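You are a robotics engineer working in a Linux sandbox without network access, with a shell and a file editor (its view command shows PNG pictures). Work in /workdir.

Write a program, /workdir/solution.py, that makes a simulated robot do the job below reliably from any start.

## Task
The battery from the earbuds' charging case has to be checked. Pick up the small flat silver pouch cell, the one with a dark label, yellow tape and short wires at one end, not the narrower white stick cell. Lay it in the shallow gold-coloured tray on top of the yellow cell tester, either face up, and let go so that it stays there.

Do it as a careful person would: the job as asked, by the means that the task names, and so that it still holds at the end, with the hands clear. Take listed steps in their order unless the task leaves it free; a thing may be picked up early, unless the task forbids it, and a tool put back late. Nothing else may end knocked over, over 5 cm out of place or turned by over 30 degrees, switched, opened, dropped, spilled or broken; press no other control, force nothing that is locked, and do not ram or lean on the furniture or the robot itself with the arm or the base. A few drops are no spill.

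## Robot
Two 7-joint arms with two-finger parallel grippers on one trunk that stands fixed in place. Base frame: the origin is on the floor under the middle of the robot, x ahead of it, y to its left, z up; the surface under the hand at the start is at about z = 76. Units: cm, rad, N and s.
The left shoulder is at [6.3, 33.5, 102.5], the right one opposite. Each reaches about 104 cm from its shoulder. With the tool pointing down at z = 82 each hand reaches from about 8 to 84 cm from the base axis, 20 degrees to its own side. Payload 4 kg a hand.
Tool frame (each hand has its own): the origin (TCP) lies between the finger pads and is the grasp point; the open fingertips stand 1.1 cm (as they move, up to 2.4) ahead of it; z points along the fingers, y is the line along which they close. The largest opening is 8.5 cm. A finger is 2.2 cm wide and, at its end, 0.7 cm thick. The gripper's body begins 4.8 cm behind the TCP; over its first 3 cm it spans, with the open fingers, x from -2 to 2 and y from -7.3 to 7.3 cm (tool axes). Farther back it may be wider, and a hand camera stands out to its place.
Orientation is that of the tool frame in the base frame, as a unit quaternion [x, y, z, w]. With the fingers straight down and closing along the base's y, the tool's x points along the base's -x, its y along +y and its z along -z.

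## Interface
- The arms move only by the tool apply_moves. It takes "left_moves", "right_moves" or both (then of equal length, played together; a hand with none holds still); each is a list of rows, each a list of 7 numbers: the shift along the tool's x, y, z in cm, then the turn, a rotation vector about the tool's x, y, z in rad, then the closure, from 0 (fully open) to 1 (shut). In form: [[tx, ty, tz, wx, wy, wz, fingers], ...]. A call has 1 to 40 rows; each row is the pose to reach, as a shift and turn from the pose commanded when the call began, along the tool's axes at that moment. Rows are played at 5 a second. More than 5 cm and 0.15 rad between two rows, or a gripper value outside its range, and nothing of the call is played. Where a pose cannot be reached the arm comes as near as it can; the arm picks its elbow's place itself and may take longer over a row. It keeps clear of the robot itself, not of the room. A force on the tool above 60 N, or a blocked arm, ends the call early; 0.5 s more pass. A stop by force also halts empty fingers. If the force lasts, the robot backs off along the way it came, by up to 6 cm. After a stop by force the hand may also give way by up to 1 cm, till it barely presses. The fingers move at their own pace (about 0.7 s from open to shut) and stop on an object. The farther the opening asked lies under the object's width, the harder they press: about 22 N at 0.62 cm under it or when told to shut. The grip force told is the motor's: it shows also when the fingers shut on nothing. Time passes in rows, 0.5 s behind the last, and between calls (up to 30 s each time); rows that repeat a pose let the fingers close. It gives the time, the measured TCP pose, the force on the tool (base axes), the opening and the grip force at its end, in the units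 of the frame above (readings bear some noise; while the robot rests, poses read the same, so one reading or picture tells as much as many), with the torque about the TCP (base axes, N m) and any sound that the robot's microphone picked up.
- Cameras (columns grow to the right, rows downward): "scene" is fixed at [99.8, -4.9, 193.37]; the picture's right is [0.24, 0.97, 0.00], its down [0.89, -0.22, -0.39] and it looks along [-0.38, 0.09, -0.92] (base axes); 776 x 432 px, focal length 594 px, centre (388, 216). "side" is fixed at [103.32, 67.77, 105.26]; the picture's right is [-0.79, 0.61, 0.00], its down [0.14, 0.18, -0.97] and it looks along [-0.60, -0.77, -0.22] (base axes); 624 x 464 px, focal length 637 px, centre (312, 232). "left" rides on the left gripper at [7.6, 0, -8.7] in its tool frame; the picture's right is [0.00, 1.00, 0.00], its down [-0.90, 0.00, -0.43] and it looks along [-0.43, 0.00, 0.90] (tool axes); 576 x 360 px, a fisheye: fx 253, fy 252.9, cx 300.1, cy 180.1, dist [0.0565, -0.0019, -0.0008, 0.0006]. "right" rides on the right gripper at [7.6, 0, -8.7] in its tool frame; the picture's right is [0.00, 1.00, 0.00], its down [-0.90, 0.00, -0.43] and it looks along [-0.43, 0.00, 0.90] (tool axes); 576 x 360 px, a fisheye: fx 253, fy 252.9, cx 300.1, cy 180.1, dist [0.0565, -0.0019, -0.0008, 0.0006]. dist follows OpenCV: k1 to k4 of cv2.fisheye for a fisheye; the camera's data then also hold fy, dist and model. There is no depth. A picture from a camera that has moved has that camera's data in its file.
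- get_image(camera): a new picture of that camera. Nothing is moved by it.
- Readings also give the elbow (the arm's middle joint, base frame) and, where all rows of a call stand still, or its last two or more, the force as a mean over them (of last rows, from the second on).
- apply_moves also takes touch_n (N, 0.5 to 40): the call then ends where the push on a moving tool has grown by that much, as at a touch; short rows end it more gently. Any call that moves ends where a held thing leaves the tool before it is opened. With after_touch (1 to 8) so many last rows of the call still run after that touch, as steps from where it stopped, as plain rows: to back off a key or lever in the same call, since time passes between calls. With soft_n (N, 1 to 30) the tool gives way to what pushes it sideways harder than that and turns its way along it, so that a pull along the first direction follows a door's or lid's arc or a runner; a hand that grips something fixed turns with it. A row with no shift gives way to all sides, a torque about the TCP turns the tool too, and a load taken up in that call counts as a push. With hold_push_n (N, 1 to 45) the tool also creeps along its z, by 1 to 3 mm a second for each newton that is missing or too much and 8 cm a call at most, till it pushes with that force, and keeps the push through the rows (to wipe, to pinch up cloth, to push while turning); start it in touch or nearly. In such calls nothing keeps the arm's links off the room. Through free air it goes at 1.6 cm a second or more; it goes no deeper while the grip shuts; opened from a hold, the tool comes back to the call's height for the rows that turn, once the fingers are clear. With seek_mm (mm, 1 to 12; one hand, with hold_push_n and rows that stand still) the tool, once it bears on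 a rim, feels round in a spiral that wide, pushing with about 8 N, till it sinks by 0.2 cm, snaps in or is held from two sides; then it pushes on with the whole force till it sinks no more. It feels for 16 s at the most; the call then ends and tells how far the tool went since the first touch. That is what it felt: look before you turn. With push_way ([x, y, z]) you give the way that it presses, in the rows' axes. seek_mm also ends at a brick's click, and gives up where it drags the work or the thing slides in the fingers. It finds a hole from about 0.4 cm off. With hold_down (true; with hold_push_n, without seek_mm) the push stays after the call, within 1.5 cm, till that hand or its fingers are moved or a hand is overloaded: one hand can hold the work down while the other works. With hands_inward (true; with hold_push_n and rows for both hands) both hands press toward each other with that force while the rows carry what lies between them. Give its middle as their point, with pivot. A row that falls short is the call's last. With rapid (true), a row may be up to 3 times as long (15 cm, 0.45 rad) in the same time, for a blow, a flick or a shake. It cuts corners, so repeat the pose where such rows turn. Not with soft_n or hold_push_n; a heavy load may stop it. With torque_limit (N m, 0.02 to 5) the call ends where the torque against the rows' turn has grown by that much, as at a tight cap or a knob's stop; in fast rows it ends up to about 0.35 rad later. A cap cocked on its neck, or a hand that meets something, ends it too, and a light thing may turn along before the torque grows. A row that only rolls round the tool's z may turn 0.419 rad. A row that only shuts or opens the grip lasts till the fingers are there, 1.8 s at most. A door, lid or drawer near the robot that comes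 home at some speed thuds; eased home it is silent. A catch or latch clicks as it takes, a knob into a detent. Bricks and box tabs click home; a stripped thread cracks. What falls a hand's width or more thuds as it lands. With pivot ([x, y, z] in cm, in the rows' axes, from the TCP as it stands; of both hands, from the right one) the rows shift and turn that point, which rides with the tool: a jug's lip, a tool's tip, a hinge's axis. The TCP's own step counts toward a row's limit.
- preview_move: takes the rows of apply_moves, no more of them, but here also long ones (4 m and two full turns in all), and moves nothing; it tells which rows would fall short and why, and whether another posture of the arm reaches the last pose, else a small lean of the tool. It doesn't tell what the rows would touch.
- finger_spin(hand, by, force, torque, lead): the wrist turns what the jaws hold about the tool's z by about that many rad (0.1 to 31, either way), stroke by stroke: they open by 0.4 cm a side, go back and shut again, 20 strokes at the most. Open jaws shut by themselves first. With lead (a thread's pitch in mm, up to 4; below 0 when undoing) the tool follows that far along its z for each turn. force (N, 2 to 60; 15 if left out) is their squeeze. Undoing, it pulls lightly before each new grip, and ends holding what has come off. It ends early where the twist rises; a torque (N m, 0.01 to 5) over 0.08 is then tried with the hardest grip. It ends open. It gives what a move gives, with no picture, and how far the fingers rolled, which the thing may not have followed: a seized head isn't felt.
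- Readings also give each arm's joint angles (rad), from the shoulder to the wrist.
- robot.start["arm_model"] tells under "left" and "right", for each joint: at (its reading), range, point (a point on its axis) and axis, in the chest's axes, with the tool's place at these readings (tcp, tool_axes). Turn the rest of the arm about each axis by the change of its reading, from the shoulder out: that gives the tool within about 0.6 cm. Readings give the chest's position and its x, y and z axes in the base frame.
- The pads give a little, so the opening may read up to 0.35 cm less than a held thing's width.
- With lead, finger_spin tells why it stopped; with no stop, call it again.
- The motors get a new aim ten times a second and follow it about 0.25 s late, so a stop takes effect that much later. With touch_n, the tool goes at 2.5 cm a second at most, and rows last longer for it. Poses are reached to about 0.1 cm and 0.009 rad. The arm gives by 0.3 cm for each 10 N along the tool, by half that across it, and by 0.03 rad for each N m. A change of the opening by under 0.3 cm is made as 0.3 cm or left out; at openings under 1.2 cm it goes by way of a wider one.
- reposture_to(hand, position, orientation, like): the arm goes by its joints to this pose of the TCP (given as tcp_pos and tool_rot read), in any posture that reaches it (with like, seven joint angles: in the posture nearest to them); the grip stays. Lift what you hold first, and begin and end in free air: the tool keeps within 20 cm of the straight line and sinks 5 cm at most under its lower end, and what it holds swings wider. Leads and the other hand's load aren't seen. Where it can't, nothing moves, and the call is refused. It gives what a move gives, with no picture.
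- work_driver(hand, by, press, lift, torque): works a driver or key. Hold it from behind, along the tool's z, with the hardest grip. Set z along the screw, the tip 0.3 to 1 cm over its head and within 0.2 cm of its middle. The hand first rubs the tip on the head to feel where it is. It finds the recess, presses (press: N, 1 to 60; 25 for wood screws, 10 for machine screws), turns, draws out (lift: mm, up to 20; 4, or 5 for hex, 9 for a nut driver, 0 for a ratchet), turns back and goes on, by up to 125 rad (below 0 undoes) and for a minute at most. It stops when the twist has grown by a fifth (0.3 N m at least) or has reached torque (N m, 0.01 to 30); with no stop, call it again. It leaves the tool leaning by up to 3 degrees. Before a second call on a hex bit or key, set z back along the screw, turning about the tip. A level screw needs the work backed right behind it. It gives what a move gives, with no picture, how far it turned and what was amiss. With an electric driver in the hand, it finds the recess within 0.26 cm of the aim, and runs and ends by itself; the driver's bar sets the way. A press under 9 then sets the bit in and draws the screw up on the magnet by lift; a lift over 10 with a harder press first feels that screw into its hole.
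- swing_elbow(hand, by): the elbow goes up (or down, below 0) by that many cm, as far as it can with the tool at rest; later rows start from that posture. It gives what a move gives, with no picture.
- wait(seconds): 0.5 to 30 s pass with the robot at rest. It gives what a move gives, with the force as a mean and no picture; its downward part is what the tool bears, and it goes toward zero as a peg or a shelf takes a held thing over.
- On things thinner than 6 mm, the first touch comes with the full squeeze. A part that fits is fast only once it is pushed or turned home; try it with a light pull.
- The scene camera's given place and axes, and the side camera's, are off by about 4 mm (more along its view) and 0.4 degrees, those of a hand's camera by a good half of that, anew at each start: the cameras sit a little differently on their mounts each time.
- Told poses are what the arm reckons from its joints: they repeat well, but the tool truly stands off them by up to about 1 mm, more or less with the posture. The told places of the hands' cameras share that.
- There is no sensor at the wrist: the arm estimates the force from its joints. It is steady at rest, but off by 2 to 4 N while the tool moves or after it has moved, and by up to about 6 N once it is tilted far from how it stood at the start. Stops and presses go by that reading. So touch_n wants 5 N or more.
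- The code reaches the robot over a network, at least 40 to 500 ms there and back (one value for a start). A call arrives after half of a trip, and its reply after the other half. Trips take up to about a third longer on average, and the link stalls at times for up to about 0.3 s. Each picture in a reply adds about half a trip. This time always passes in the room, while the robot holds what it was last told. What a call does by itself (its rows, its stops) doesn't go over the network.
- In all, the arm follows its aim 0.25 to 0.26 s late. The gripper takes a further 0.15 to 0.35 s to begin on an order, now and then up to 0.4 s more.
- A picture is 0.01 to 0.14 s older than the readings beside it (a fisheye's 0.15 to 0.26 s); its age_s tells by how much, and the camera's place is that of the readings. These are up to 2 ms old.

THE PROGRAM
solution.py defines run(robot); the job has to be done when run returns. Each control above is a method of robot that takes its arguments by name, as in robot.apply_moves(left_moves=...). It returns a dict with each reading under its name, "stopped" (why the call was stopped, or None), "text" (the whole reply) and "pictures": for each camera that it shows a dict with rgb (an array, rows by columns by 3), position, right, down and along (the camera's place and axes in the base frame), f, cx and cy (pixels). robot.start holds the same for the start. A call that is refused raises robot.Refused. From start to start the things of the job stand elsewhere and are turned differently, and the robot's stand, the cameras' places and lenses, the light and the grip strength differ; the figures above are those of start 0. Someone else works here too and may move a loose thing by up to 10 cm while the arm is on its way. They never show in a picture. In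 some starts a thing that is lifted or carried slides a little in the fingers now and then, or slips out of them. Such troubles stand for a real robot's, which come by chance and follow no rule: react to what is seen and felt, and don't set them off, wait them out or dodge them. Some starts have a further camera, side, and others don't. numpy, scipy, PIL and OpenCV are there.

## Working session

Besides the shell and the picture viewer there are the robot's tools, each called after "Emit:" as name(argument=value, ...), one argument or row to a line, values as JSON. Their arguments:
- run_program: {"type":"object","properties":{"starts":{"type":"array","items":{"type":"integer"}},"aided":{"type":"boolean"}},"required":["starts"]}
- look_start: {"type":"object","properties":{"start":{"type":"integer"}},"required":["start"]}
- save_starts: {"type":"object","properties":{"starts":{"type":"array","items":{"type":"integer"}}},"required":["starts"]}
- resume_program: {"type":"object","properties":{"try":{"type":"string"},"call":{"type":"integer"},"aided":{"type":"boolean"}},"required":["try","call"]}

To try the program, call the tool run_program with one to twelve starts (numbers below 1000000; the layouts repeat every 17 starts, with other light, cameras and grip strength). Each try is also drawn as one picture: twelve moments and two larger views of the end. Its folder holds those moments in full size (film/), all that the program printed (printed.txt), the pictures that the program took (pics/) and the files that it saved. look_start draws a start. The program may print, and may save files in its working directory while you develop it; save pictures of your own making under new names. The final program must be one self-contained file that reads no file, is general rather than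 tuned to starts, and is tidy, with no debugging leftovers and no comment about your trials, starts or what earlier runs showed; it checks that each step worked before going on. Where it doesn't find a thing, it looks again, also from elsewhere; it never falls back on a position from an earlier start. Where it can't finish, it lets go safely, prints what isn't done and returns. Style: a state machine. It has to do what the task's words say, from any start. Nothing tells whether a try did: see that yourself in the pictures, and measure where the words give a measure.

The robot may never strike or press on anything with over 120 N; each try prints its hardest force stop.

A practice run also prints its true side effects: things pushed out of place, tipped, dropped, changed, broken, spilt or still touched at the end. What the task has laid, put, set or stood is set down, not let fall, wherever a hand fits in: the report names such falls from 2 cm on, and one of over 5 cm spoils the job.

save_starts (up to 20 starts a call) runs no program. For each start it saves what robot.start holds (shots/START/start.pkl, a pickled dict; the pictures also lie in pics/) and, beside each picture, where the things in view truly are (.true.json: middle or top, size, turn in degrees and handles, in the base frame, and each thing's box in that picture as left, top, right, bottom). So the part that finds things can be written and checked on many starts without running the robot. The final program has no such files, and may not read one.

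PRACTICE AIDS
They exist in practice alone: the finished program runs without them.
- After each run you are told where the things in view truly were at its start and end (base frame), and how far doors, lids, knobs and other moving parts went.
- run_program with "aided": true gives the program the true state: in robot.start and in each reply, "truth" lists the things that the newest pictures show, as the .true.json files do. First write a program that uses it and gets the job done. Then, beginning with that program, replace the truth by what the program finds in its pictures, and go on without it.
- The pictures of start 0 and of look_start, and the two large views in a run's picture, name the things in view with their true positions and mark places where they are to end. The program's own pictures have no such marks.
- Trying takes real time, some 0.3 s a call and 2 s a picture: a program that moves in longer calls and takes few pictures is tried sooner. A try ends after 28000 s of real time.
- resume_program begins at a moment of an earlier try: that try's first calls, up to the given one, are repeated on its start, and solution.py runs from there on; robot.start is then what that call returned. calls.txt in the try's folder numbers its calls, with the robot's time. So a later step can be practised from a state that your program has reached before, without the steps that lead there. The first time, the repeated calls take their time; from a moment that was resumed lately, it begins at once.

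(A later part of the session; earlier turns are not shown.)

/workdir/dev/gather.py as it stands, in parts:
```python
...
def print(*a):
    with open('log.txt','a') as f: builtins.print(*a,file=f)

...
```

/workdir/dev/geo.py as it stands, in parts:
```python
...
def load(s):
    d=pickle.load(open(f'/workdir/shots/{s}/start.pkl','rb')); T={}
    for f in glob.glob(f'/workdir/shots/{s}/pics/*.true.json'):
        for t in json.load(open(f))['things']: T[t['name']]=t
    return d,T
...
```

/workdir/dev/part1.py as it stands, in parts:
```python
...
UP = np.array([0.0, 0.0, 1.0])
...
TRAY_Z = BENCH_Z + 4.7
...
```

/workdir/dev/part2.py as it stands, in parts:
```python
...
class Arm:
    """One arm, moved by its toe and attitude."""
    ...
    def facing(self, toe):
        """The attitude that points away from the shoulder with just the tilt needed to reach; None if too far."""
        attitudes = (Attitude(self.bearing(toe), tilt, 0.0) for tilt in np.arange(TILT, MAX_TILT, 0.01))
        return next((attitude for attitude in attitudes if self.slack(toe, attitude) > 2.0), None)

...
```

```bash
cd /workdir; cat dev/part2.py; cat dev/hooks.py; cat dev/build.sh
```

```text
# ---------------------------------------------------------------- moving

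TOE = np.array([-1.1, 0.0, 2.4])   # in the tool frame, with the fingers nearly shut
FULL_OPENING = 8.5
FINGER_THICK = 0.7
HAND_OUTLINE = np.array([[side_x * x, side_y * y, z]
                         for x, y, z in [(1.1, 0.0, 2.4), (1.1, 2.0, 2.4), (1.3, 2.8, -1.0), (1.5, 4.8, -3.0)]
                         for side_x in (-1, 1) for side_y in (-1, 1)])
TILT = np.radians(25)
MAX_TILT = np.radians(42)
TRAVEL_Z = BENCH_Z + 12.0
TOUCH_N = 6.0
GUARD_N = 12.0

Attitude = namedtuple("Attitude", "heading tilt lean")  # where the fingers point, how far forward, how far aside


class Setback(Exception):
    """A step did not work out."""


def tool_axes(attitude):
    heading, tilt, lean = attitude
    return Rotation.from_euler("ZXY", [heading, lean, -tilt]).as_matrix() * [1, -1, -1]


class Arm:
    """One arm, moved by its toe and attitude."""

    def __init__(self, robot, name, readings):
        self.robot, self.name, self.readings = robot, name, readings
        self.side = 1 if name == "left" else -1
        model = robot.start["arm_model"][name]
        shoulder, elbow, wrist = np.array(model["point"])[[1, 3, 5]]
        self.shoulder = shoulder + robot.start["chest position"]
        self.tool_length = np.linalg.norm(wrist - model["tcp"])
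        self.span = np.linalg.norm(elbow - shoulder) + np.linalg.norm(wrist - elbow)
        # The heading is counted from the middle of the wrist's roll, so that no turn runs into its stop.
        self.heading = np.arctan2(*(wrist - elbow)[1::-1]) + np.sign(model["axis"][6][2]) * model["at"][6]
        self.closure = float(np.clip(1 - self.width / FULL_OPENING, 0, 1))
        self.camera_shift = None

    @property
    def tcp(self):
        return np.array(self.readings[self.name + "_tcp_pos"], float)

    @property
    def axes(self):
        return Rotation.from_quat(self.readings[self.name + "_tool_rot"]).as_matrix()

    @property
    def toe(self):
        return self.tcp + self.axes @ TOE

    @property
    def attitude(self):
        heading, lean, pitch = Rotation.from_matrix(self.axes * [1, -1, -1]).as_euler("ZXY")
        return Attitude(self.heading + wrap(heading - self.heading), -pitch, lean)

    @property
    def width(self):
        return self.readings[self.name + "_grip_width"]

    @property
    def holds_cell(self):
        return self.closure == 1 and abs(self.width - 2 * CELL_HALF[1]) < 0.3

    def bearing(self, point):
        return float(np.arctan2(point[1] - self.shoulder[1], point[0] - self.shoulder[0]))

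    def slack(self, toe, attitude):
        """How far the arm is from being fully stretched in a pose."""
        wrist = toe - tool_axes(attitude) @ (TOE + [0, 0, self.tool_length])
        return self.span - np.linalg.norm(wrist - self.shoulder)

    def facing(self, toe):
        """The attitude that points away from the shoulder with just the tilt needed to reach; None if too far."""
        attitudes = (Attitude(self.bearing(toe), tilt, 0.0) for tilt in np.arange(TILT, MAX_TILT, 0.01))
        return next((attitude for attitude in attitudes if self.slack(toe, attitude) > 2.0), None)

    def play(self, poses, **options):
        """Plays a list of (toe, attitude) as one call; tells whether it ran to its end."""
        tcp, axes, rows = self.tcp, self.axes, []
        for toe, attitude in poses:
            aim = tool_axes(attitude)
            turn = Rotation.from_matrix(axes.T @ aim).as_rotvec()
            rows.append([*(axes.T @ (toe - aim @ TOE - tcp)).tolist(), *turn.tolist(), self.closure])
        reply = self.robot.apply_moves(**{self.name + "_moves": rows}, **options)
        self.readings.update(reply)
        self.heading = poses[-1][1].heading
        return not reply["stopped"]

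    def glide(self, toe, attitude=None, step=3.0, **options):
        """Moves the toe in a straight line; tells whether nothing stopped it."""
        start, turned_from = self.toe, np.array(self.attitude)
        turn = np.zeros(3) if attitude is None else np.array(attitude) - turned_from
        count = int(np.ceil(max(np.linalg.norm(toe - start) / step, np.abs(turn).sum() / 0.12, 1)))
        poses = [(start + (toe - start) * k / count, Attitude(*(turned_from + turn * k / count)))
                 for k in range(1, count + 1)]
        per_call = 14 if np.abs(turn).sum() > 1.6 else 40
        return all(self.play(poses[k:k + per_call], **options) for k in range(0, count, per_call))

    def go(self, toe, attitude=None, **options):
        """Moves the toe to a place and makes sure that it got there, with its load."""
        loaded = self.holds_cell
        for _ in range(2):
            self.glide(toe, attitude, **options)
            if loaded and not self.holds_cell:
                raise Setback("the cell slipped out of the fingers")
            if np.linalg.norm(self.toe - toe) < 0.5:
                return
        raise Setback(f"the {self.name} hand did not get where it was sent")

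    def rise(self, z=TRAVEL_Z):
        """Goes up, and inward too where the arm would else be stretched."""
        toe = self.toe
        if toe[2] < z - 0.5:
            toe[2] = z
            self.go(toe - max(0.0, 1.0 - self.slack(toe, self.attitude)) * flat(self.bearing(toe)))

    def feel_down(self, toe, attitude, firm_below):
        """Sinks toward a point till it touches, and tells whether it did. A stop above firm_below has to repeat."""
        stop = np.inf
        for _ in range(5):
            if self.glide(toe, attitude, step=0.15, touch_n=TOUCH_N):
                return False
            previous, stop = stop, self.toe[2]
            if stop < firm_below or previous - stop < 0.12:
                break
        return True

    def set_opening(self, opening):
        """Sets the opening that later moves ask for."""
        self.closure = 1.0 - opening / FULL_OPENING

    def work_fingers(self, opening):
        self.set_opening(opening)
        row = [0.0] * 6 + [self.closure]
        self.readings.update(self.robot.apply_moves(**{self.name + "_moves": [row] * 3}))

    def park(self):
        self.rise()
        self.go(np.array([42.0, self.side * 40.0, BENCH_Z + 23]))

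    def look(self):
        """A picture from the hand camera; shut fingers in it show how the camera sits."""
        picture = self.robot.get_image(camera=self.name)["pictures"][self.name]
        if self.camera_shift is None and self.width < 0.1:
            self.camera_shift = camera_shift(View(picture), self.tcp, self.axes)
        return View(picture, self.camera_shift or 0.0)


# ---------------------------------------------------------------- planning

HOVER = 6.5         # height of the toe over the cell's ground before it sinks
CARRY_Z = BENCH_Z + 4.0
OVER_TRAY_Z = TRAY_Z + 1.7

Grasp = namedtuple("Grasp", "arm attitude offset opening")  # offset: of the toe from the cell, ahead and aside


def ground_under(cell):
    """The point of the surface under the cell's middle."""
    z = cell.point[2] - CELL_THICK
    return np.array([*cell.point[:2], BENCH_Z + 0.1 if z < BENCH_Z + 0.9 else z])


def toe_for(grasp, cell):
    """The pose of the toe that takes a cell, as last seen, with a grasp."""
    heading = grasp.attitude.heading + wrap(2 * (cell.yaw - grasp.attitude.heading)) / 2
    return spread(ground_under(cell), heading, grasp.offset), grasp.attitude._replace(heading=heading)


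def meets_tester(toe, attitude, tray):
    outline = toe + (HAND_OUTLINE - TOE) @ tool_axes(attitude).T
    over = (np.abs(local(tray.point, tray.yaw, outline)) < TESTER_HALF).all(axis=-1)
    return bool(np.any(over & (outline[:, 2] < TRAY_Z - 1.0)))


def crowding(toe, heading, opening, things):
    """How much lies where the fingers come down; their ends slope, so the toe counts most."""
    share = 0.0
    for side in (-1, 1):
        aside = side * (opening + FINGER_THICK) / 2
        share += things.share(spread(toe, heading, lattice(0.6, 0.4, 0.1) + [0.3, aside]))
        share += things.share(spread(toe, heading, lattice(1.4, 0.7, 0.1) + [0.5, aside])) * 0.5
    return share


def choose_grasp(arms, cell, tray, things, failed):
    """The best grasp across the cell's width by a hand that also reaches the tray, or None."""
    ground, options = ground_under(cell), []
    fits = [(2.4, 0.0), (2.4, 0.2), (2.4, -0.2), (2.15, 0.0), (2.15, 0.1), (2.15, -0.1)]
    for rank, arm in enumerate(arms):
        at_tray = arm.facing(tray.point + 3 * UP)
        if at_tray is None:
            continue
        bearing = arm.bearing(ground)
        for end, tilt, lean in product((0, np.pi), np.radians([15, 25, 33]), (0, 0.04, -0.04, 0.08, -0.08)):
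            attitude = Attitude(bearing + wrap(cell.yaw + end - bearing), tilt, lean)
            swing = abs(attitude.heading - bearing)
            if swing > 1.9 or min(arm.slack(ground + z * UP, attitude) for z in (0, HOVER)) < 1.2:
                continue
            pose_cost = 2 * rank + 0.3 * swing + 3 * abs(tilt - TILT) + 10 * abs(lean)
            for ahead, (opening, aside) in product((-0.3, -0.7, 0.1, 0.5), fits):
                grasp = Grasp(arm, attitude, np.array([ahead, aside]), opening)
                toe = spread(ground, attitude.heading, grasp.offset)
                if meets_tester(toe, attitude, tray):
                    continue
                cost = (pose_cost + 0.4 * abs(ahead + 0.3) + 0.7 * abs(aside) + 0.5 * (2.4 - opening)
                        + 4 * crowding(toe, attitude.heading, opening, things)
                        + sum(np.exp(-apart(toe, place) / 0.6) + np.exp(-apart(toe, place) / 3.0) * 0.5
                              for place, heading in failed if abs(wrap(heading - attitude.heading)) < 0.5))
                options.append((cost, grasp))
    return min(options, key=lambda option: option[0], default=(0, None))[1]


def choose_route(start, end, tray, things):
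    """Waypoints for carrying: low and over bare bench, where a cell that slips comes to no harm."""
    options = []
    for detour in np.arange(0.0, 21.0, 3.0):
        x = min(start[0], end[0]) - detour
        corners = np.array([start, [x, 0.8 * start[1] + 0.2 * end[1], 0], [x, 0.1 * start[1] + 0.9 * end[1], 0], end])
        corners[:, 2] = CARRY_Z
        cost, nearest = 0.0, np.inf
        for a, b in zip(corners, corners[1:]):
            length, heading = apart(a, b), np.arctan2(*(b - a)[1::-1])
            strip = spread((a + b) / 2, heading, lattice(length / 2, 3.5, 0.5))
            cost += length * (1 + 15 * things.share(strip))
            nearest = min(nearest, np.linalg.norm(local(tray.point, 0.0, strip), axis=-1).min())
        if nearest > np.hypot(*TESTER_HALF) + 1.0:
            options.append((cost, list(corners)))
    return min(options, key=lambda option: option[0], default=(0, []))[1]


def lies_in_tray(cell, tray):
    outline = np.array([[-1, -1], [-1, 1], [1, -1], [1, 1], [1.8, 0]]) * CELL_HALF
    inside = np.abs(local(tray.point, tray.yaw, spread(cell.point, cell.yaw, outline))) < np.add(TRAY_HALF, 0.15)
    return bool(inside.all()) and abs(cell.point[2] - TRAY_Z - CELL_THICK) < 1.2


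# ---------------------------------------------------------------- the job

CELL_LIKELY, CELL_SURE, CELL_TRACKED = 0.42, 0.55, 0.4   # scores: from afar, close up, and where it is expected
TRAY_LIKELY, TRAY_SURE = 0.27, 0.33
CELL_HEIGHTS = (BENCH_Z + 0.1 + CELL_THICK, BENCH_Z + 2.5, TRAY_Z + CELL_THICK)
LOOKOUTS = [("left", 52, 24), ("left", 58, 8), ("left", 58, 34), ("right", 56, -8), ("right", 56, -28),
            ("left", 42, 8)]
MAX_STATES = 120


class Job:
    """The state machine: each state does its step, checks it and returns the next state."""

    def __init__(self, robot):
        self.robot = robot
        readings = dict(robot.start)
        self.arms = {name: Arm(robot, name, readings) for name in ("left", "right")}
        self.arm = None          # the arm at work; the other one is parked
        self.cell = self.tray = self.grasp = self.things = None
        self.lookouts = list(LOOKOUTS)
        self.ruled_out = []      # places that looked like the cell from afar, but not close up
        self.failed = []         # (toe, heading) of grasps that did not work
        self.trouble = "no step came to an end"

    def run(self):
        state = self.search
        for _ in range(MAX_STATES):
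            try:
                state = state()
            except (Setback, self.robot.Refused) as setback:
                self.trouble = str(setback)
                print("Setback:", self.trouble)
                state = self.recover
            if state is None:
                return
        self.give_up()

    def use(self, arm):
        """Makes an arm the one at work: the other one is parked, and this one has its camera on the far side."""
        if arm is self.arm:
            return
        for other in self.arms.values():
            if other is not arm:
                other.park()
        self.arm = arm
        ready = np.array([50.0, arm.side * 27.0, BENCH_Z + 20])
        arm.rise()
        arm.go(ready)
        arm.go(ready, arm.facing(ready))

    def fixed_view(self, camera):
        return View(self.robot.get_image(camera=camera)["pictures"][camera])

    def views(self):
        """New pictures, one camera after the other, the most telling first."""
        cameras = self.robot.start["pictures"]
        if "scene" in cameras:
            yield self.fixed_view("scene")
        yield self.arm.look()
        if "side" in cameras:
            yield self.fixed_view("side")

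    def track(self, radius=1.0):
        """Measures the cell anew with the hand camera; tells whether it is still in its place."""
        sightings = cell_sightings(self.arm.look(), around(self.cell.point, 3.5), [self.cell.point[2]])
        if not sightings or sightings[0].score < CELL_TRACKED:
            return False
        before, self.cell = self.cell, sightings[0]
        self.cell.point[2] = before.point[2]
        return apart(before.point, self.cell.point) < radius and abs(wrap(before.yaw - self.cell.yaw)) < 0.2

    def find_tray(self, view, window, least):
        sighting = tray_sighting(view, window)
        if sighting is None or sighting.score < least:
            return False
        self.tray = sighting
        return True

    def fail_grasp(self, reason):
        toe, attitude = toe_for(self.grasp, self.cell)
        self.failed.append((toe, attitude.heading))
        return Setback(reason)

    # States.

    def search(self):
        """Takes a hand camera to the next lookout."""
        if not self.lookouts:
            self.trouble = "the tray was not found" if self.tray is None else "the cell was not found within reach"
            return self.give_up
        name, x, y = self.lookouts.pop(0)
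        self.use(self.arms[name])
        lookout = np.array([x, y, BENCH_Z + 18])
        self.arm.rise()
        self.arm.go(lookout, self.arm.facing(lookout))
        return self.survey

    def survey(self):
        """Finds the tray and the cell roughly."""
        cells, tray_seen = [], False
        for view in self.views():
            tray_seen = tray_seen or self.find_tray(view, BENCH_WINDOW, TRAY_LIKELY)
            sightings = cell_sightings(view, BENCH_WINDOW, CELL_HEIGHTS[:1])
            if self.tray is not None:
                sightings += cell_sightings(view, around(self.tray.point, 6), CELL_HEIGHTS[-1:])
            cells += [s for s in sightings if s.score > CELL_LIKELY
                      and all(apart(s.point, place) > 2.0 for place in self.ruled_out)
                      and any(arm.facing(s.point + 3 * UP) for arm in self.arms.values())]
            if tray_seen and any(s.score > 0.65 for s in cells):
                break
        if not cells or self.tray is None:
            return self.search
        self.cell = max(cells, key=lambda s: s.score)
        return self.inspect

    def inspect(self):
        """Looks at the cell from above, makes sure of it and chooses the grasp."""
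        place = self.cell.point
        others = [arm for arm in self.arms.values() if arm is not self.arm]
        self.use(next((arm for arm in [self.arm, *others] if arm.facing(place + 3 * UP)), self.arm))
        arm = self.arm
        lookout = np.array([*place[:2], max(TRAVEL_Z, place[2] + 9)]) - 5.0 * flat(arm.bearing(place))
        attitude = arm.facing(lookout)
        if attitude is not None:
            arm.rise()
            arm.set_opening(0.0)
            arm.go(lookout, attitude)
            view = arm.look()
            sightings = cell_sightings(view, around(place, 14), CELL_HEIGHTS)
            if sightings and sightings[0].score > CELL_SURE:
                self.cell = sightings[0]
                return self.inspect if apart(self.cell.point, place) > 2.5 else lambda: self.plan(view)
        self.ruled_out.append(place)
        return self.stand_back

    def plan(self, view):
        """Chooses the grasp from a close view of the cell."""
        if apart(self.cell.point, self.tray.point) < 12:
            self.find_tray(view, around(self.tray.point, 14), TRAY_SURE)
        if lies_in_tray(self.cell, self.tray):
            return self.withdraw
        ground = ground_under(self.cell)
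        self.cell = self.cell._replace(point=view.at_height(self.cell.point, ground[2] + CELL_THICK))
        near = ClutterMap(view, around(ground, 12), ground[2] + 0.2, 0.1, self.cell)
        arms = sorted(self.arms.values(), key=lambda arm: arm is not self.arm)
        self.grasp = choose_grasp(arms, self.cell, self.tray, near, self.failed)
        if self.grasp is None or len(self.failed) > 8:
            self.trouble = "the cell lies where neither hand can take it"
            return self.give_up
        if self.grasp.arm is not self.arm and not self.grasp.arm.camera_shift:
            self.use(self.grasp.arm)
            return self.inspect
        return self.approach

    def stand_back(self):
        """Clears the view for a new survey."""
        self.arm.rise()
        back = self.arm.toe - 14 * flat(self.arm.bearing(self.arm.toe))
        back[0], back[2] = max(back[0], 42.0), BENCH_Z + 18
        self.arm.go(back, self.arm.facing(back))
        return self.survey

    def approach(self):
        """Brings the open fingers down on both sides of the cell, measuring it again on the way."""
        self.use(self.grasp.arm)
        arm = self.arm
        arm.set_opening(self.grasp.opening)
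        for height, options in ((HOVER, {}), (1.0, dict(step=0.5, touch_n=GUARD_N))):
            toe, attitude = toe_for(self.grasp, self.cell)
            try:
                arm.go(toe + height * UP, attitude, **options)
            except Setback:
                raise self.fail_grasp("something is in the hand's way") from None
            if not self.track():
                print("The cell is no longer where it was.")
                return self.inspect
        return self.take

    def take(self):
        """Feels for the ground, shuts the fingers and lifts."""
        arm = self.arm
        toe, attitude = toe_for(self.grasp, self.cell)
        on_bench = toe[2] < BENCH_Z + 0.5
        highest = toe[2] + (0.22 if on_bench else 0.7) + 1.9 * abs(attitude.lean)
        if not arm.feel_down(toe - (0.7 if on_bench else 1.5) * UP, attitude, highest):
            raise self.fail_grasp("the fingers felt no ground beside the cell")
        tries_here = sum(apart(toe, place) < 2.0 for place, _ in self.failed)
        if arm.toe[2] > highest and tries_here < 2:
            raise self.fail_grasp("a finger came down on something")
        arm.work_fingers(0.0)
        if not arm.holds_cell:
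            arm.work_fingers(self.grasp.opening)
            raise self.fail_grasp("the fingers did not close on the cell")
        try:
            arm.go(np.array([*arm.toe[:2], max(CARRY_Z, arm.toe[2] + 1.7)]), step=1.0)
        except Setback:
            raise self.fail_grasp("the cell did not come up") from None
        self.ruled_out, self.lookouts = [], list(LOOKOUTS)
        return self.carry

    def carry(self):
        """Takes the cell to just before the tester."""
        arm, route = self.arm, []
        if "scene" in self.robot.start["pictures"]:
            view = self.fixed_view("scene")
            self.find_tray(view, around(self.tray.point, 16), TRAY_SURE)
            self.things = ClutterMap(view, BENCH_WINDOW, BENCH_Z + 0.5, 0.25)
        attitude = self.tray_attitude()
        gate = self.tray.point - 12.5 * flat(attitude.heading)
        if self.things is not None and arm.toe[2] < CARRY_Z + 0.5:
            route = choose_route(arm.toe, gate, self.tray, self.things)
        for waypoint in route[1:]:
            arm.go(waypoint, attitude)
        return self.aim

    def tray_attitude(self):
        attitude = self.arm.facing(self.tray.point + 3 * UP)
        if attitude is None:
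            raise Setback("the tray is out of reach")
        return attitude

    def aim(self):
        """Measures the tray with the hand camera, from a place where the fingers don't hide it."""
        arm = self.arm
        for back, z in ((8.5, OVER_TRAY_Z), (9.0, OVER_TRAY_Z + 3), (11.0, OVER_TRAY_Z + 8)):
            expected, attitude = self.tray.point, self.tray_attitude()
            lookout = np.array([*expected[:2], z]) - back * flat(attitude.heading)
            if apart(arm.toe, lookout) > 5:
                arm.rise(z)
            arm.go(lookout, attitude)
            if self.find_tray(arm.look(), around(expected, 16), TRAY_SURE):
                return self.lay if apart(self.tray.point, expected) < 3 else self.aim
        if any(self.find_tray(view, BENCH_WINDOW, TRAY_LIKELY) for view in self.views()):
            return self.aim
        self.trouble = "the tray was not found again"
        return self.give_up

    def lay(self):
        """Sets the cell down in the middle of the tray and lets go."""
        arm, attitude = self.arm, self.tray_attitude()
        wires = 1.0 if abs(wrap(self.cell.yaw - self.grasp.attitude.heading)) < np.pi / 2 else -1.0
        toe = self.tray.point + (self.grasp.offset[0] - 0.4 * wires) * flat(attitude.heading)
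        arm.go(np.array([*toe[:2], OVER_TRAY_Z]), attitude, step=2.0)
        touched = arm.feel_down(toe - 0.7 * UP, attitude, TRAY_Z + 0.3)
        if not arm.holds_cell:
            raise Setback("the cell slipped out of the fingers")
        if not touched or arm.toe[2] > TRAY_Z + 1.2:
            raise Setback("the tray's floor was not felt where it should be")
        arm.work_fingers(2.6)
        arm.go(arm.toe + 3 * UP, step=1.0)
        self.cell = Sighting(self.tray.point + CELL_THICK * UP, attitude.heading, 0.0)
        return self.inspect

    def withdraw(self):
        """Takes the hand well clear, and checks once more that the cell has stayed."""
        arm = self.arm
        clear = arm.toe - 6 * flat(arm.bearing(arm.toe)) + 3 * UP
        arm.go(clear, arm.facing(clear))
        if not self.track(radius=1.5):
            return self.inspect
        clear = clear - 10 * flat(arm.bearing(clear)) + 4 * UP
        arm.go(clear, arm.facing(clear))
        print("Done: the pouch cell lies in the tester's tray.")
        return None

    def recover(self):
        """After a setback: gets the hand free, and goes on from what it holds."""
        arm = self.arm
        if arm is None or self.cell is None or self.tray is None:
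            return self.search
        if arm.holds_cell:
            arm.glide(np.array([*arm.toe[:2], max(arm.toe[2], OVER_TRAY_Z)]))
            return self.aim
        if arm.closure == 1 and arm.width < 0.1 and self.grasp is not None:
            self.cell = self.cell._replace(point=np.array([*arm.toe[:2], CELL_HEIGHTS[0]]))
        arm.glide(arm.toe + 3 * UP, step=1.5)
        return self.inspect

    def give_up(self):
        """Sets down what the hand holds, takes it clear and tells what is not done."""
        arm = self.arm
        try:
            if arm is not None and arm.holds_cell:
                arm.feel_down(np.array([*arm.toe[:2], BENCH_Z - 0.6]), None, BENCH_Z + 0.4)
                arm.work_fingers(2.6)
            if arm is not None:
                arm.rise()
        except (Setback, self.robot.Refused) as setback:
            print("Setback:", setback)
        print(f"Not done: the pouch cell was not seen lying in the tray, because {self.trouble}.")
        return None


def run(robot):
    Job(robot).run()


# ======== development hooks
import builtins, pickle
def _log(*a):
    with open('log.txt','a') as f: builtins.print(*a,file=f)
def _fmt(s): return None if s is None else (s.point.round(2).tolist(),round(np.degrees(s.yaw)),round(float(s.score),2))
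def _wrap_state(name):
    f=getattr(Job,name)
    def g(self,*a):
        try: return f(self,*a)
        except Exception as e: _log('   EXC',repr(e)); raise
        finally:
            _log(name,'t',self.arm and self.arm.readings['t'],'cell',_fmt(self.cell),'tray',_fmt(self.tray) if name in('survey','carry','aim') else '',
                 (self.grasp.arm.name,np.degrees(self.grasp.attitude).round(),self.grasp.offset,self.grasp.opening,self.arm.camera_shift) if name=='plan' and self.grasp else '')
    setattr(Job,name,g)
for _n in 'search survey inspect plan stand_back approach take carry aim lay withdraw recover give_up'.split(): _wrap_state(_n)
_play=Arm.play
def _p(self,poses,**o):
    r=_play(self,poses,**o)
    _log('     mv',self.name,len(poses),self.toe.round(2),'err',(self.toe-poses[-1][0]).round(2),np.degrees(self.attitude).round(),'w',self.width,(self.readings['stopped'] or '')[:110],self.readings[self.name+'_force'])
    return r
Arm.play=_p
_cs=cell_sightings
def cell_sightings(view,window,heights):
    r=_cs(view,window,heights); _log('     see',[_fmt(s) for s in r[:2]]); return r
#!/bin/bash
cd /workdir/dev; cat part1.py part2.py "$@" > ../solution.py; python3 -c "import ast;ast.parse(open('../solution.py').read())"
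```

```bash
cd /workdir; ls runs/006_start25 runs/006_start25/film runs/006_start25/pics; cat runs/006_start25/printed.txt; cat runs/006_start25/calls.txt | head -60
```

```text
runs/006_start25:
calls.txt
film
film.png
log.txt
pics
printed.txt
solution.py

runs/006_start25/film:
00_0s.png
01_6s.png
02_17s.png
03_25s.png
04_35s.png
05_41s.png
06_54s.png
07_60s.png
08_66s.png
09_72s.png
10_83s.png
11_84s.png

runs/006_start25/pics:
000_left.json
000_left.png
000_right.json
000_right.png
000_scene.json
000_scene.png
000_side.json
000_side.png
009_scene.json
009_scene.png
011_left.json
011_left.png
014_left.json
014_left.png
016_left.json
016_left.png
021_scene.json
021_scene.png
031_left.json
031_left.png
033_left.json
033_left.png
036_left.json
036_left.png
041_scene.json
041_scene.png
047_left.json
047_left.png
056_left.json
056_left.png
058_left.json
058_left.png
Setback: the cell slipped out of the fingers
Done: the pouch cell lies in the tester's tray.
1 2.1 s apply_moves
2 6.4 s apply_moves
3 9.9 s apply_moves
4 13.4 s apply_moves
5 15.7 s apply_moves
6 16.8 s apply_moves
7 17.0 s get_image
8 20.9 s apply_moves
9 21.1 s get_image
10 25.2 s apply_moves
11 25.4 s get_image
12 28.7 s apply_moves
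13 28.9 s get_image
14 31.8 s apply_moves
15 33.5 s apply_moves
16 35.0 s apply_moves
17 35.2 s get_image
18 38.9 s apply_moves
19 41.0 s apply_moves
20 42.3 s apply_moves
21 43.5 s apply_moves
22 45.5 s apply_moves
23 46.6 s apply_moves
24 47.7 s apply_moves
25 47.9 s get_image
26 50.7 s apply_moves
27 50.9 s get_image
28 54.0 s apply_moves
29 54.2 s get_image
30 57.2 s apply_moves
31 59.0 s apply_moves
32 60.5 s apply_moves
33 60.7 s get_image
34 62.3 s apply_moves
35 63.3 s apply_moves
36 64.4 s apply_moves
37 66.4 s apply_moves
38 66.6 s get_image
39 68.3 s apply_moves
40 71.8 s apply_moves
41 74.3 s apply_moves
42 75.6 s apply_moves
43 77.5 s apply_moves
44 78.6 s apply_moves
45 78.8 s get_image
46 81.4 s apply_moves
47 81.6 s get_image
48 83.4 s apply_moves
```

View /workdir/runs/006_start25/film.png

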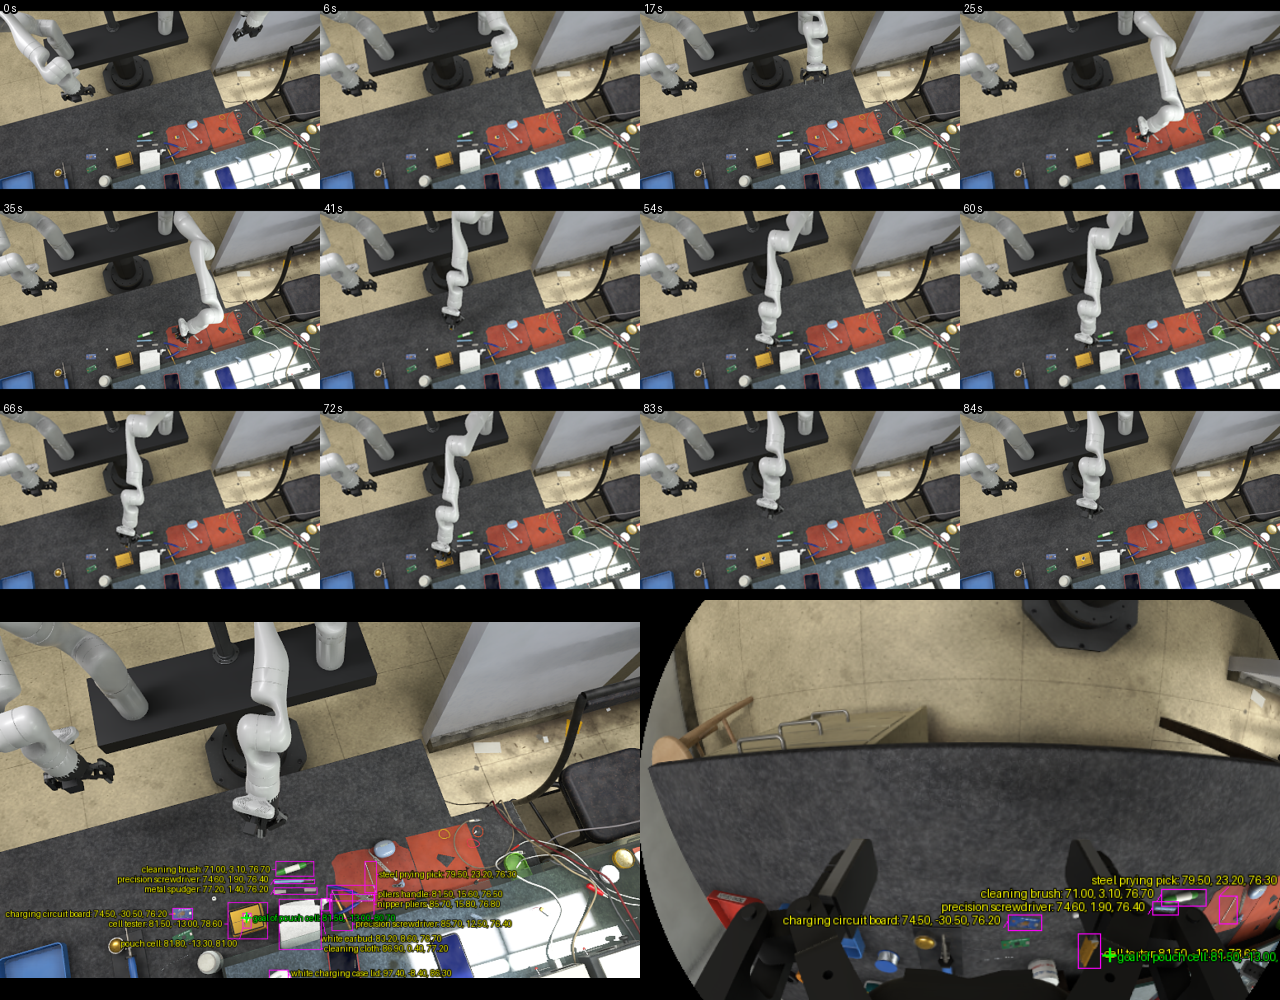

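```bash
cd /workdir; cat dev/mont.py; python3 - <<'E'
from PIL import Image
import glob
fs=sorted(glob.glob('runs/006_start25/pics/*_left.png'))[1:]
print(fs)
W,H=576,360
im=Image.new('RGB',(W*3,H*3))
for i,f in enumerate(fs[:9]):
    im.paste(Image.open(f),((i%3)*W,(i//3)*H))
im.save('/tmp/m.png')
E
```

```text
import pickle,cv2,numpy as np,sys
cam=sys.argv[1]; out=sys.argv[2]; ss=[int(x) for x in sys.argv[3:]]
ims=[]
for s in ss:
    d=pickle.load(open(f'shots/{s}/start.pkl','rb'))
    im=d['pictures'][cam]['rgb'][:,:,::-1].copy()
    cv2.putText(im,str(s),(5,20),0,0.7,(0,255,255),2)
    ims.append(im)
while len(ims)%2: ims.append(np.zeros_like(ims[0]))
cv2.imwrite(out,np.vstack([np.hstack(ims[i:i+2]) for i in range(0,len(ims),2)]))
['runs/006_start25/pics/011_left.png', 'runs/006_start25/pics/014_left.png', 'runs/006_start25/pics/016_left.png', 'runs/006_start25/pics/031_left.png', 'runs/006_start25/pics/033_left.png', 'runs/006_start25/pics/036_left.png', 'runs/006_start25/pics/047_left.png', 'runs/006_start25/pics/056_left.png', 'runs/006_start25/pics/058_left.png']
```

View /tmp/m.png

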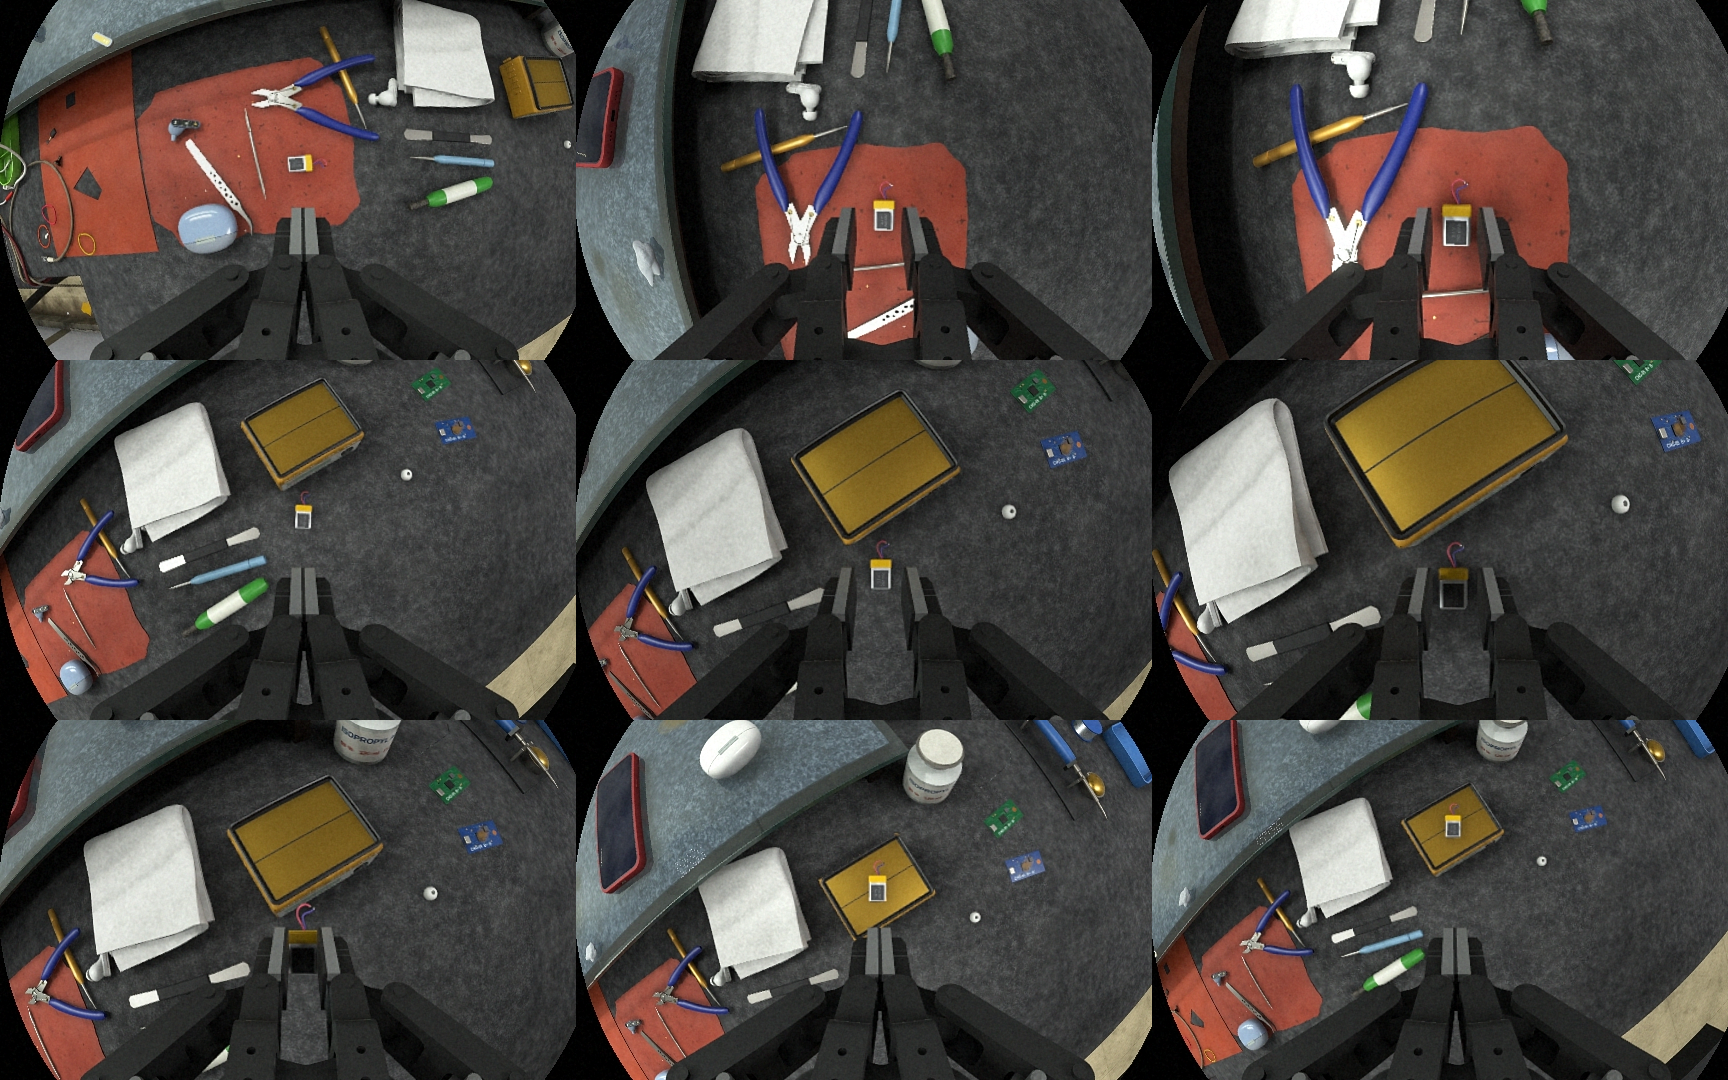

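```bash
cd /workdir; python3 - <<'E'
import json,glob,pickle,sys,numpy as np
sys.path.insert(0,'.')
src=open('dev/part1.py').read()+open('dev/part2.py').read()
exec(src)
class R: pass
for s in range(17):
    t=json.load(open(glob.glob(f'shots/{s}/pics/*scene.true.json')[0]))
    if s==0: print(json.dumps(t)[:3500])
    r=R(); r.start=pickle.load(open(f'shots/{s}/start.pkl','rb'))
    arms={n:Arm(r,n,dict(r.start)) for n in('left','right')}
    things=t['things'] if isinstance(t,dict) else t
    d={x['name']:x for x in things}
    c=d['pouch cell']; te=d['cell tester']
    pc=np.array(c.get('middle',c.get('centre'))); pt=np.array(te.get('middle',te.get('centre')))
    pt2=pt.copy(); pt2[2]=TRAY_Z+3
    f=lambda a:None if a is None else round(np.degrees(a.tilt))
    print(s,pc,c.get('turn',c.get('yaw')),pt,[f(arms[n].facing(pt2)) for n in arms],[f(arms[n].facing(pc+3*UP)) for n in arms],list(r.start['pictures']))
E
```

```text
{"time_s": 0.0, "things": [{"name": "pouch cell", "centre": [64.5, 26.2, 76.4], "size": [3.8, 1.6, 0.5], "yaw": 180.0, "tilt": 0, "foot_top_z": [76.1, 76.7], "box": [487, 248, 497, 266]}, {"name": "cell tester tray", "top": [71.5, -8.0, 80.7], "size": [8.0, 6.0], "yaw": -90.0}, {"name": "blue charging case lid", "centre": [61.4, 34.3, 77.4], "handles": [[60.6, 34.3, 77.0]], "moves": "turns", "axis": [-0.05, 1.0, 0.0], "pivot": [62.2, 34.3, 78.8], "now": -0.0, "shut_open": [0.0, 105.0], "box": [512, 228, 538, 240]}, {"name": "earbud charging case", "centre": [63.8, 34.4, 77.4], "size": [6.0, 2.6, 3.2], "yaw": 93.0, "tilt": 90, "foot_top_z": [76.1, 78.7], "box": [512, 232, 542, 252]}, {"name": "tweezer leaf", "centre": [67.8, 32.7, 76.5], "moves": "turns", "axis": [-0.47, 0.88, 0.0], "pivot": [72.1, 35.0, 76.2], "now": 3.0, "shut_open": [0.0, 3.0], "box":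 [505, 240, 545, 283]}, {"name": "tweezers", "centre": [67.0, 32.5, 76.2], "size": [12.0, 1.2, 0.1], "yaw": -152.0, "tilt": 0, "foot_top_z": [76.1, 76.2], "box": [504, 240, 544, 284]}, {"name": "steel prying pick", "centre": [69.5, 28.2, 76.3], "size": [9.6, 0.4, 0.3], "yaw": 1.0, "tilt": 0, "foot_top_z": [76.1, 76.5], "box": [500, 257, 516, 299]}, {"name": "torn rubber mat", "centre": [69.8, 29.7, 76.1], "size": [23.3, 18.4, 0.2], "yaw": -90.0, "tilt": 0, "foot_top_z": [76.0, 76.1], "box": [454, 231, 579, 329]}, {"name": "earbud circuit board", "centre": [74.0, 34.6, 77.3], "size": [2.6, 0.5, 0.2], "yaw": 75.0, "tilt": 27, "foot_top_z": [76.6, 77.9], "box": [539, 287, 553, 291]}, {"name": "opened earbud", "centre": [73.6, 35.2, 76.7], "size": [3.4, 2.2, 1.8], "yaw": 75.0, "tilt": 27, "foot_top_z": [75.0, 78.4], "box": [538, 281, 556, 292]}, {"name": "pliers handle", "centre": [71.5, 20.6, 76.5], "moves": "turns", "axis": [-0.08, 0.06, 1.0], "pivot": [74.7, 25.1, 76.2], "now": -0.0, "shut_open": [0.0, 25.0], "box": [447, 285, 514, 309]}, {"name": "earbud stem cover", "centre": [81.7, 38.9, 85.1], "size": [3.1, 0.8, 0.2], "yaw": 48.0, "tilt": 180, "foot_top_z": [85.0, 85.1], "box": [583, 306, 599, 316]}, {"name": "rubber band", "centre": [63.2, 53.6, 76.3], "corners": [[64.8, 53.6, 76.3], [64.3, 54.3, 76.2], [62.0, 52.9, 76.2], [62.3, 52.0, 76.3]], "top_z": 76.3}, {"name": "cotton wad", "centre": [82.6, 24.5, 85.4], "corners": [[83.3, 23.5, 85.7], [83.1, 25.4, 85.5], [81.7, 25.1, 85.2], [82.2, 23.5, 85.3]], "top_z": 85.9, "box": [514, 328, 530, 339]}, {"name": "silicone ear tip", "centre": [63.0, -16.0, 76.3], "size": [1.2, 1.0, 1.2], "yaw": -98.0, "tilt": 108, "foot_top_z": [75.6, 77.0]}, {"name": "nipper pliers", "centre": [75.7, 20.8, 76.8], "size": [13.0, 5.6, 0.7], "yaw":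 -101.0, "tilt": 6, "foot_top_z": [76.0, 77.7], "box": [452, 299, 513, 329]}]}Traceback (most recent call last):
  File "<stdin>", line 13, in <module>
KeyError: 'cell tester'
```

```bash
cd /workdir; python3 - <<'E'
import json,glob,pickle,sys,numpy as np
src=open('dev/part1.py').read()+open('dev/part2.py').read()
exec(src)
class R: pass
allth={}
for s in range(17):
    d={}
    for f in glob.glob(f'shots/{s}/pics/*.true.json'):
        for x in json.load(open(f))['things']: d[x['name']]=x
    r=R(); r.start=pickle.load(open(f'shots/{s}/start.pkl','rb'))
    arms={n:Arm(r,n,dict(r.start)) for n in('left','right')}
    c=d['pouch cell']; te=d['cell tester tray']
    pc=np.array(c['centre']); pt=np.array(te['top'])
    f=lambda a:None if a is None else round(np.degrees(a.tilt))
    print(s,pc,c['yaw'],pt,te['yaw'],[f(arms[n].facing(pt+3*UP)) for n in arms],[f(arms[n].facing(pc+3*UP)) for n in arms],'side' in r.start['pictures'])
    for k,x in d.items():
        if 'foot_top_z' in x: allth[k]=(np.round(np.array(x['centre'])-[pt[0],pt[1],0],1).tolist(),x['foot_top_z'][1])
for k,v in allth.items(): print(k,v)
E
```

```text
0 [64.5 26.2 76.4] 180.0 [71.5 -8.  80.7] -90.0 [25, 25] [25, 25] True
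1 [71.8 19.2 76.4] -164.0 [ 76.5 -13.   80.7] -90.0 [27, 25] [25, 26] True
2 [68.8 20.8 76.4] 153.0 [ 76.5 -13.   80.7] -90.0 [26, 25] [25, 25] True
3 [70.5 24.  76.4] -73.0 [76.5 -8.  80.7] -90.0 [25, 25] [25, 30] True
4 [70.  20.5 76.4] -122.0 [ 76.5 -13.   80.7] -90.0 [26, 25] [25, 25] True
5 [70.7 15.5 76.4] 39.0 [ 76.5 -18.   80.7] -90.0 [32, 25] [25, 25] True
6 [73.2 18.1 76.4] -30.0 [ 76.5 -13.   80.7] -90.0 [27, 25] [25, 27] True
7 [68.3 17.5 76.4] -19.0 [ 71.5 -13.   80.7] -90.0 [25, 25] [25, 25] True
8 [77.4 18.3 76.4] -97.0 [ 81.5 -13.   80.7] -90.0 [35, 25] [25, 33] True
9 [68.4 15.9 76.4] -106.0 [ 76.5 -13.   80.7] -90.0 [27, 25] [25, 25] True
10 [67.7 19.9 76.4] -92.0 [ 76.5 -13.   80.7] -90.0 [26, 25] [25, 25] True
11 [67.5 23.8 76.4] -95.0 [76.5 -8.  80.7] -90.0 [25, 25] [25, 25] True
12 [65.3 18.  76.4] 101.0 [ 71.5 -13.   80.7] -90.0 [25, 25] [25, 25] True
13 [63.1 24.6 76.4] -9.0 [71.5 -8.  80.7] -90.0 [25, 25] [25, 25] True
14 [72.5 20.2 76.4] 105.0 [ 76.5 -13.   80.7] -90.0 [27, 25] [25, 28] True
15 [69.4 22.2 76.4] -172.0 [76.5 -8.  80.7] -90.0 [25, 25] [25, 26] True
16 [67.3 21.2 76.4] -162.0 [71.5 -8.  80.7] -90.0 [25, 25] [25, 25] True
pouch cell ([-4.2, 29.2, 76.4], 76.7)
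earbud charging case ([-7.7, 42.4, 77.4], 78.7)
tweezers ([-4.5, 40.5, 76.2], 76.2)
steel prying pick ([-2.0, 36.2, 76.3], 76.5)
torn rubber mat ([-1.7, 37.7, 76.1], 76.1)
earbud circuit board ([2.6, 42.6, 77.3], 77.9)
opened earbud ([2.1, 43.2, 76.7], 78.4)
earbud stem cover ([10.2, 46.8, 85.1], 85.1)
silicone ear tip ([1.1, 23.1, 76.5], 77.3)
nipper pliers ([4.2, 28.8, 76.8], 77.7)
charging circuit board ([-0.5, -18.5, 76.2], 76.4)
cell tester ([0.0, 0.0, 78.6], 81.2)
cleaning brush ([-10.5, 16.1, 76.7], 77.5)
precision screwdriver ([-6.9, 14.9, 76.4], 76.8)
metal spudger ([-4.3, 14.4, 76.2], 76.4)
alcohol dispenser ([8.0, -12.0, 79.9], 83.9)
length of solder wire ([5.6, -22.2, 76.0], 76.1)
braided usb plug ([-9.4, 71.3, 76.3], 76.6)
white earbud ([1.7, 21.6, 76.7], 78.2)
```

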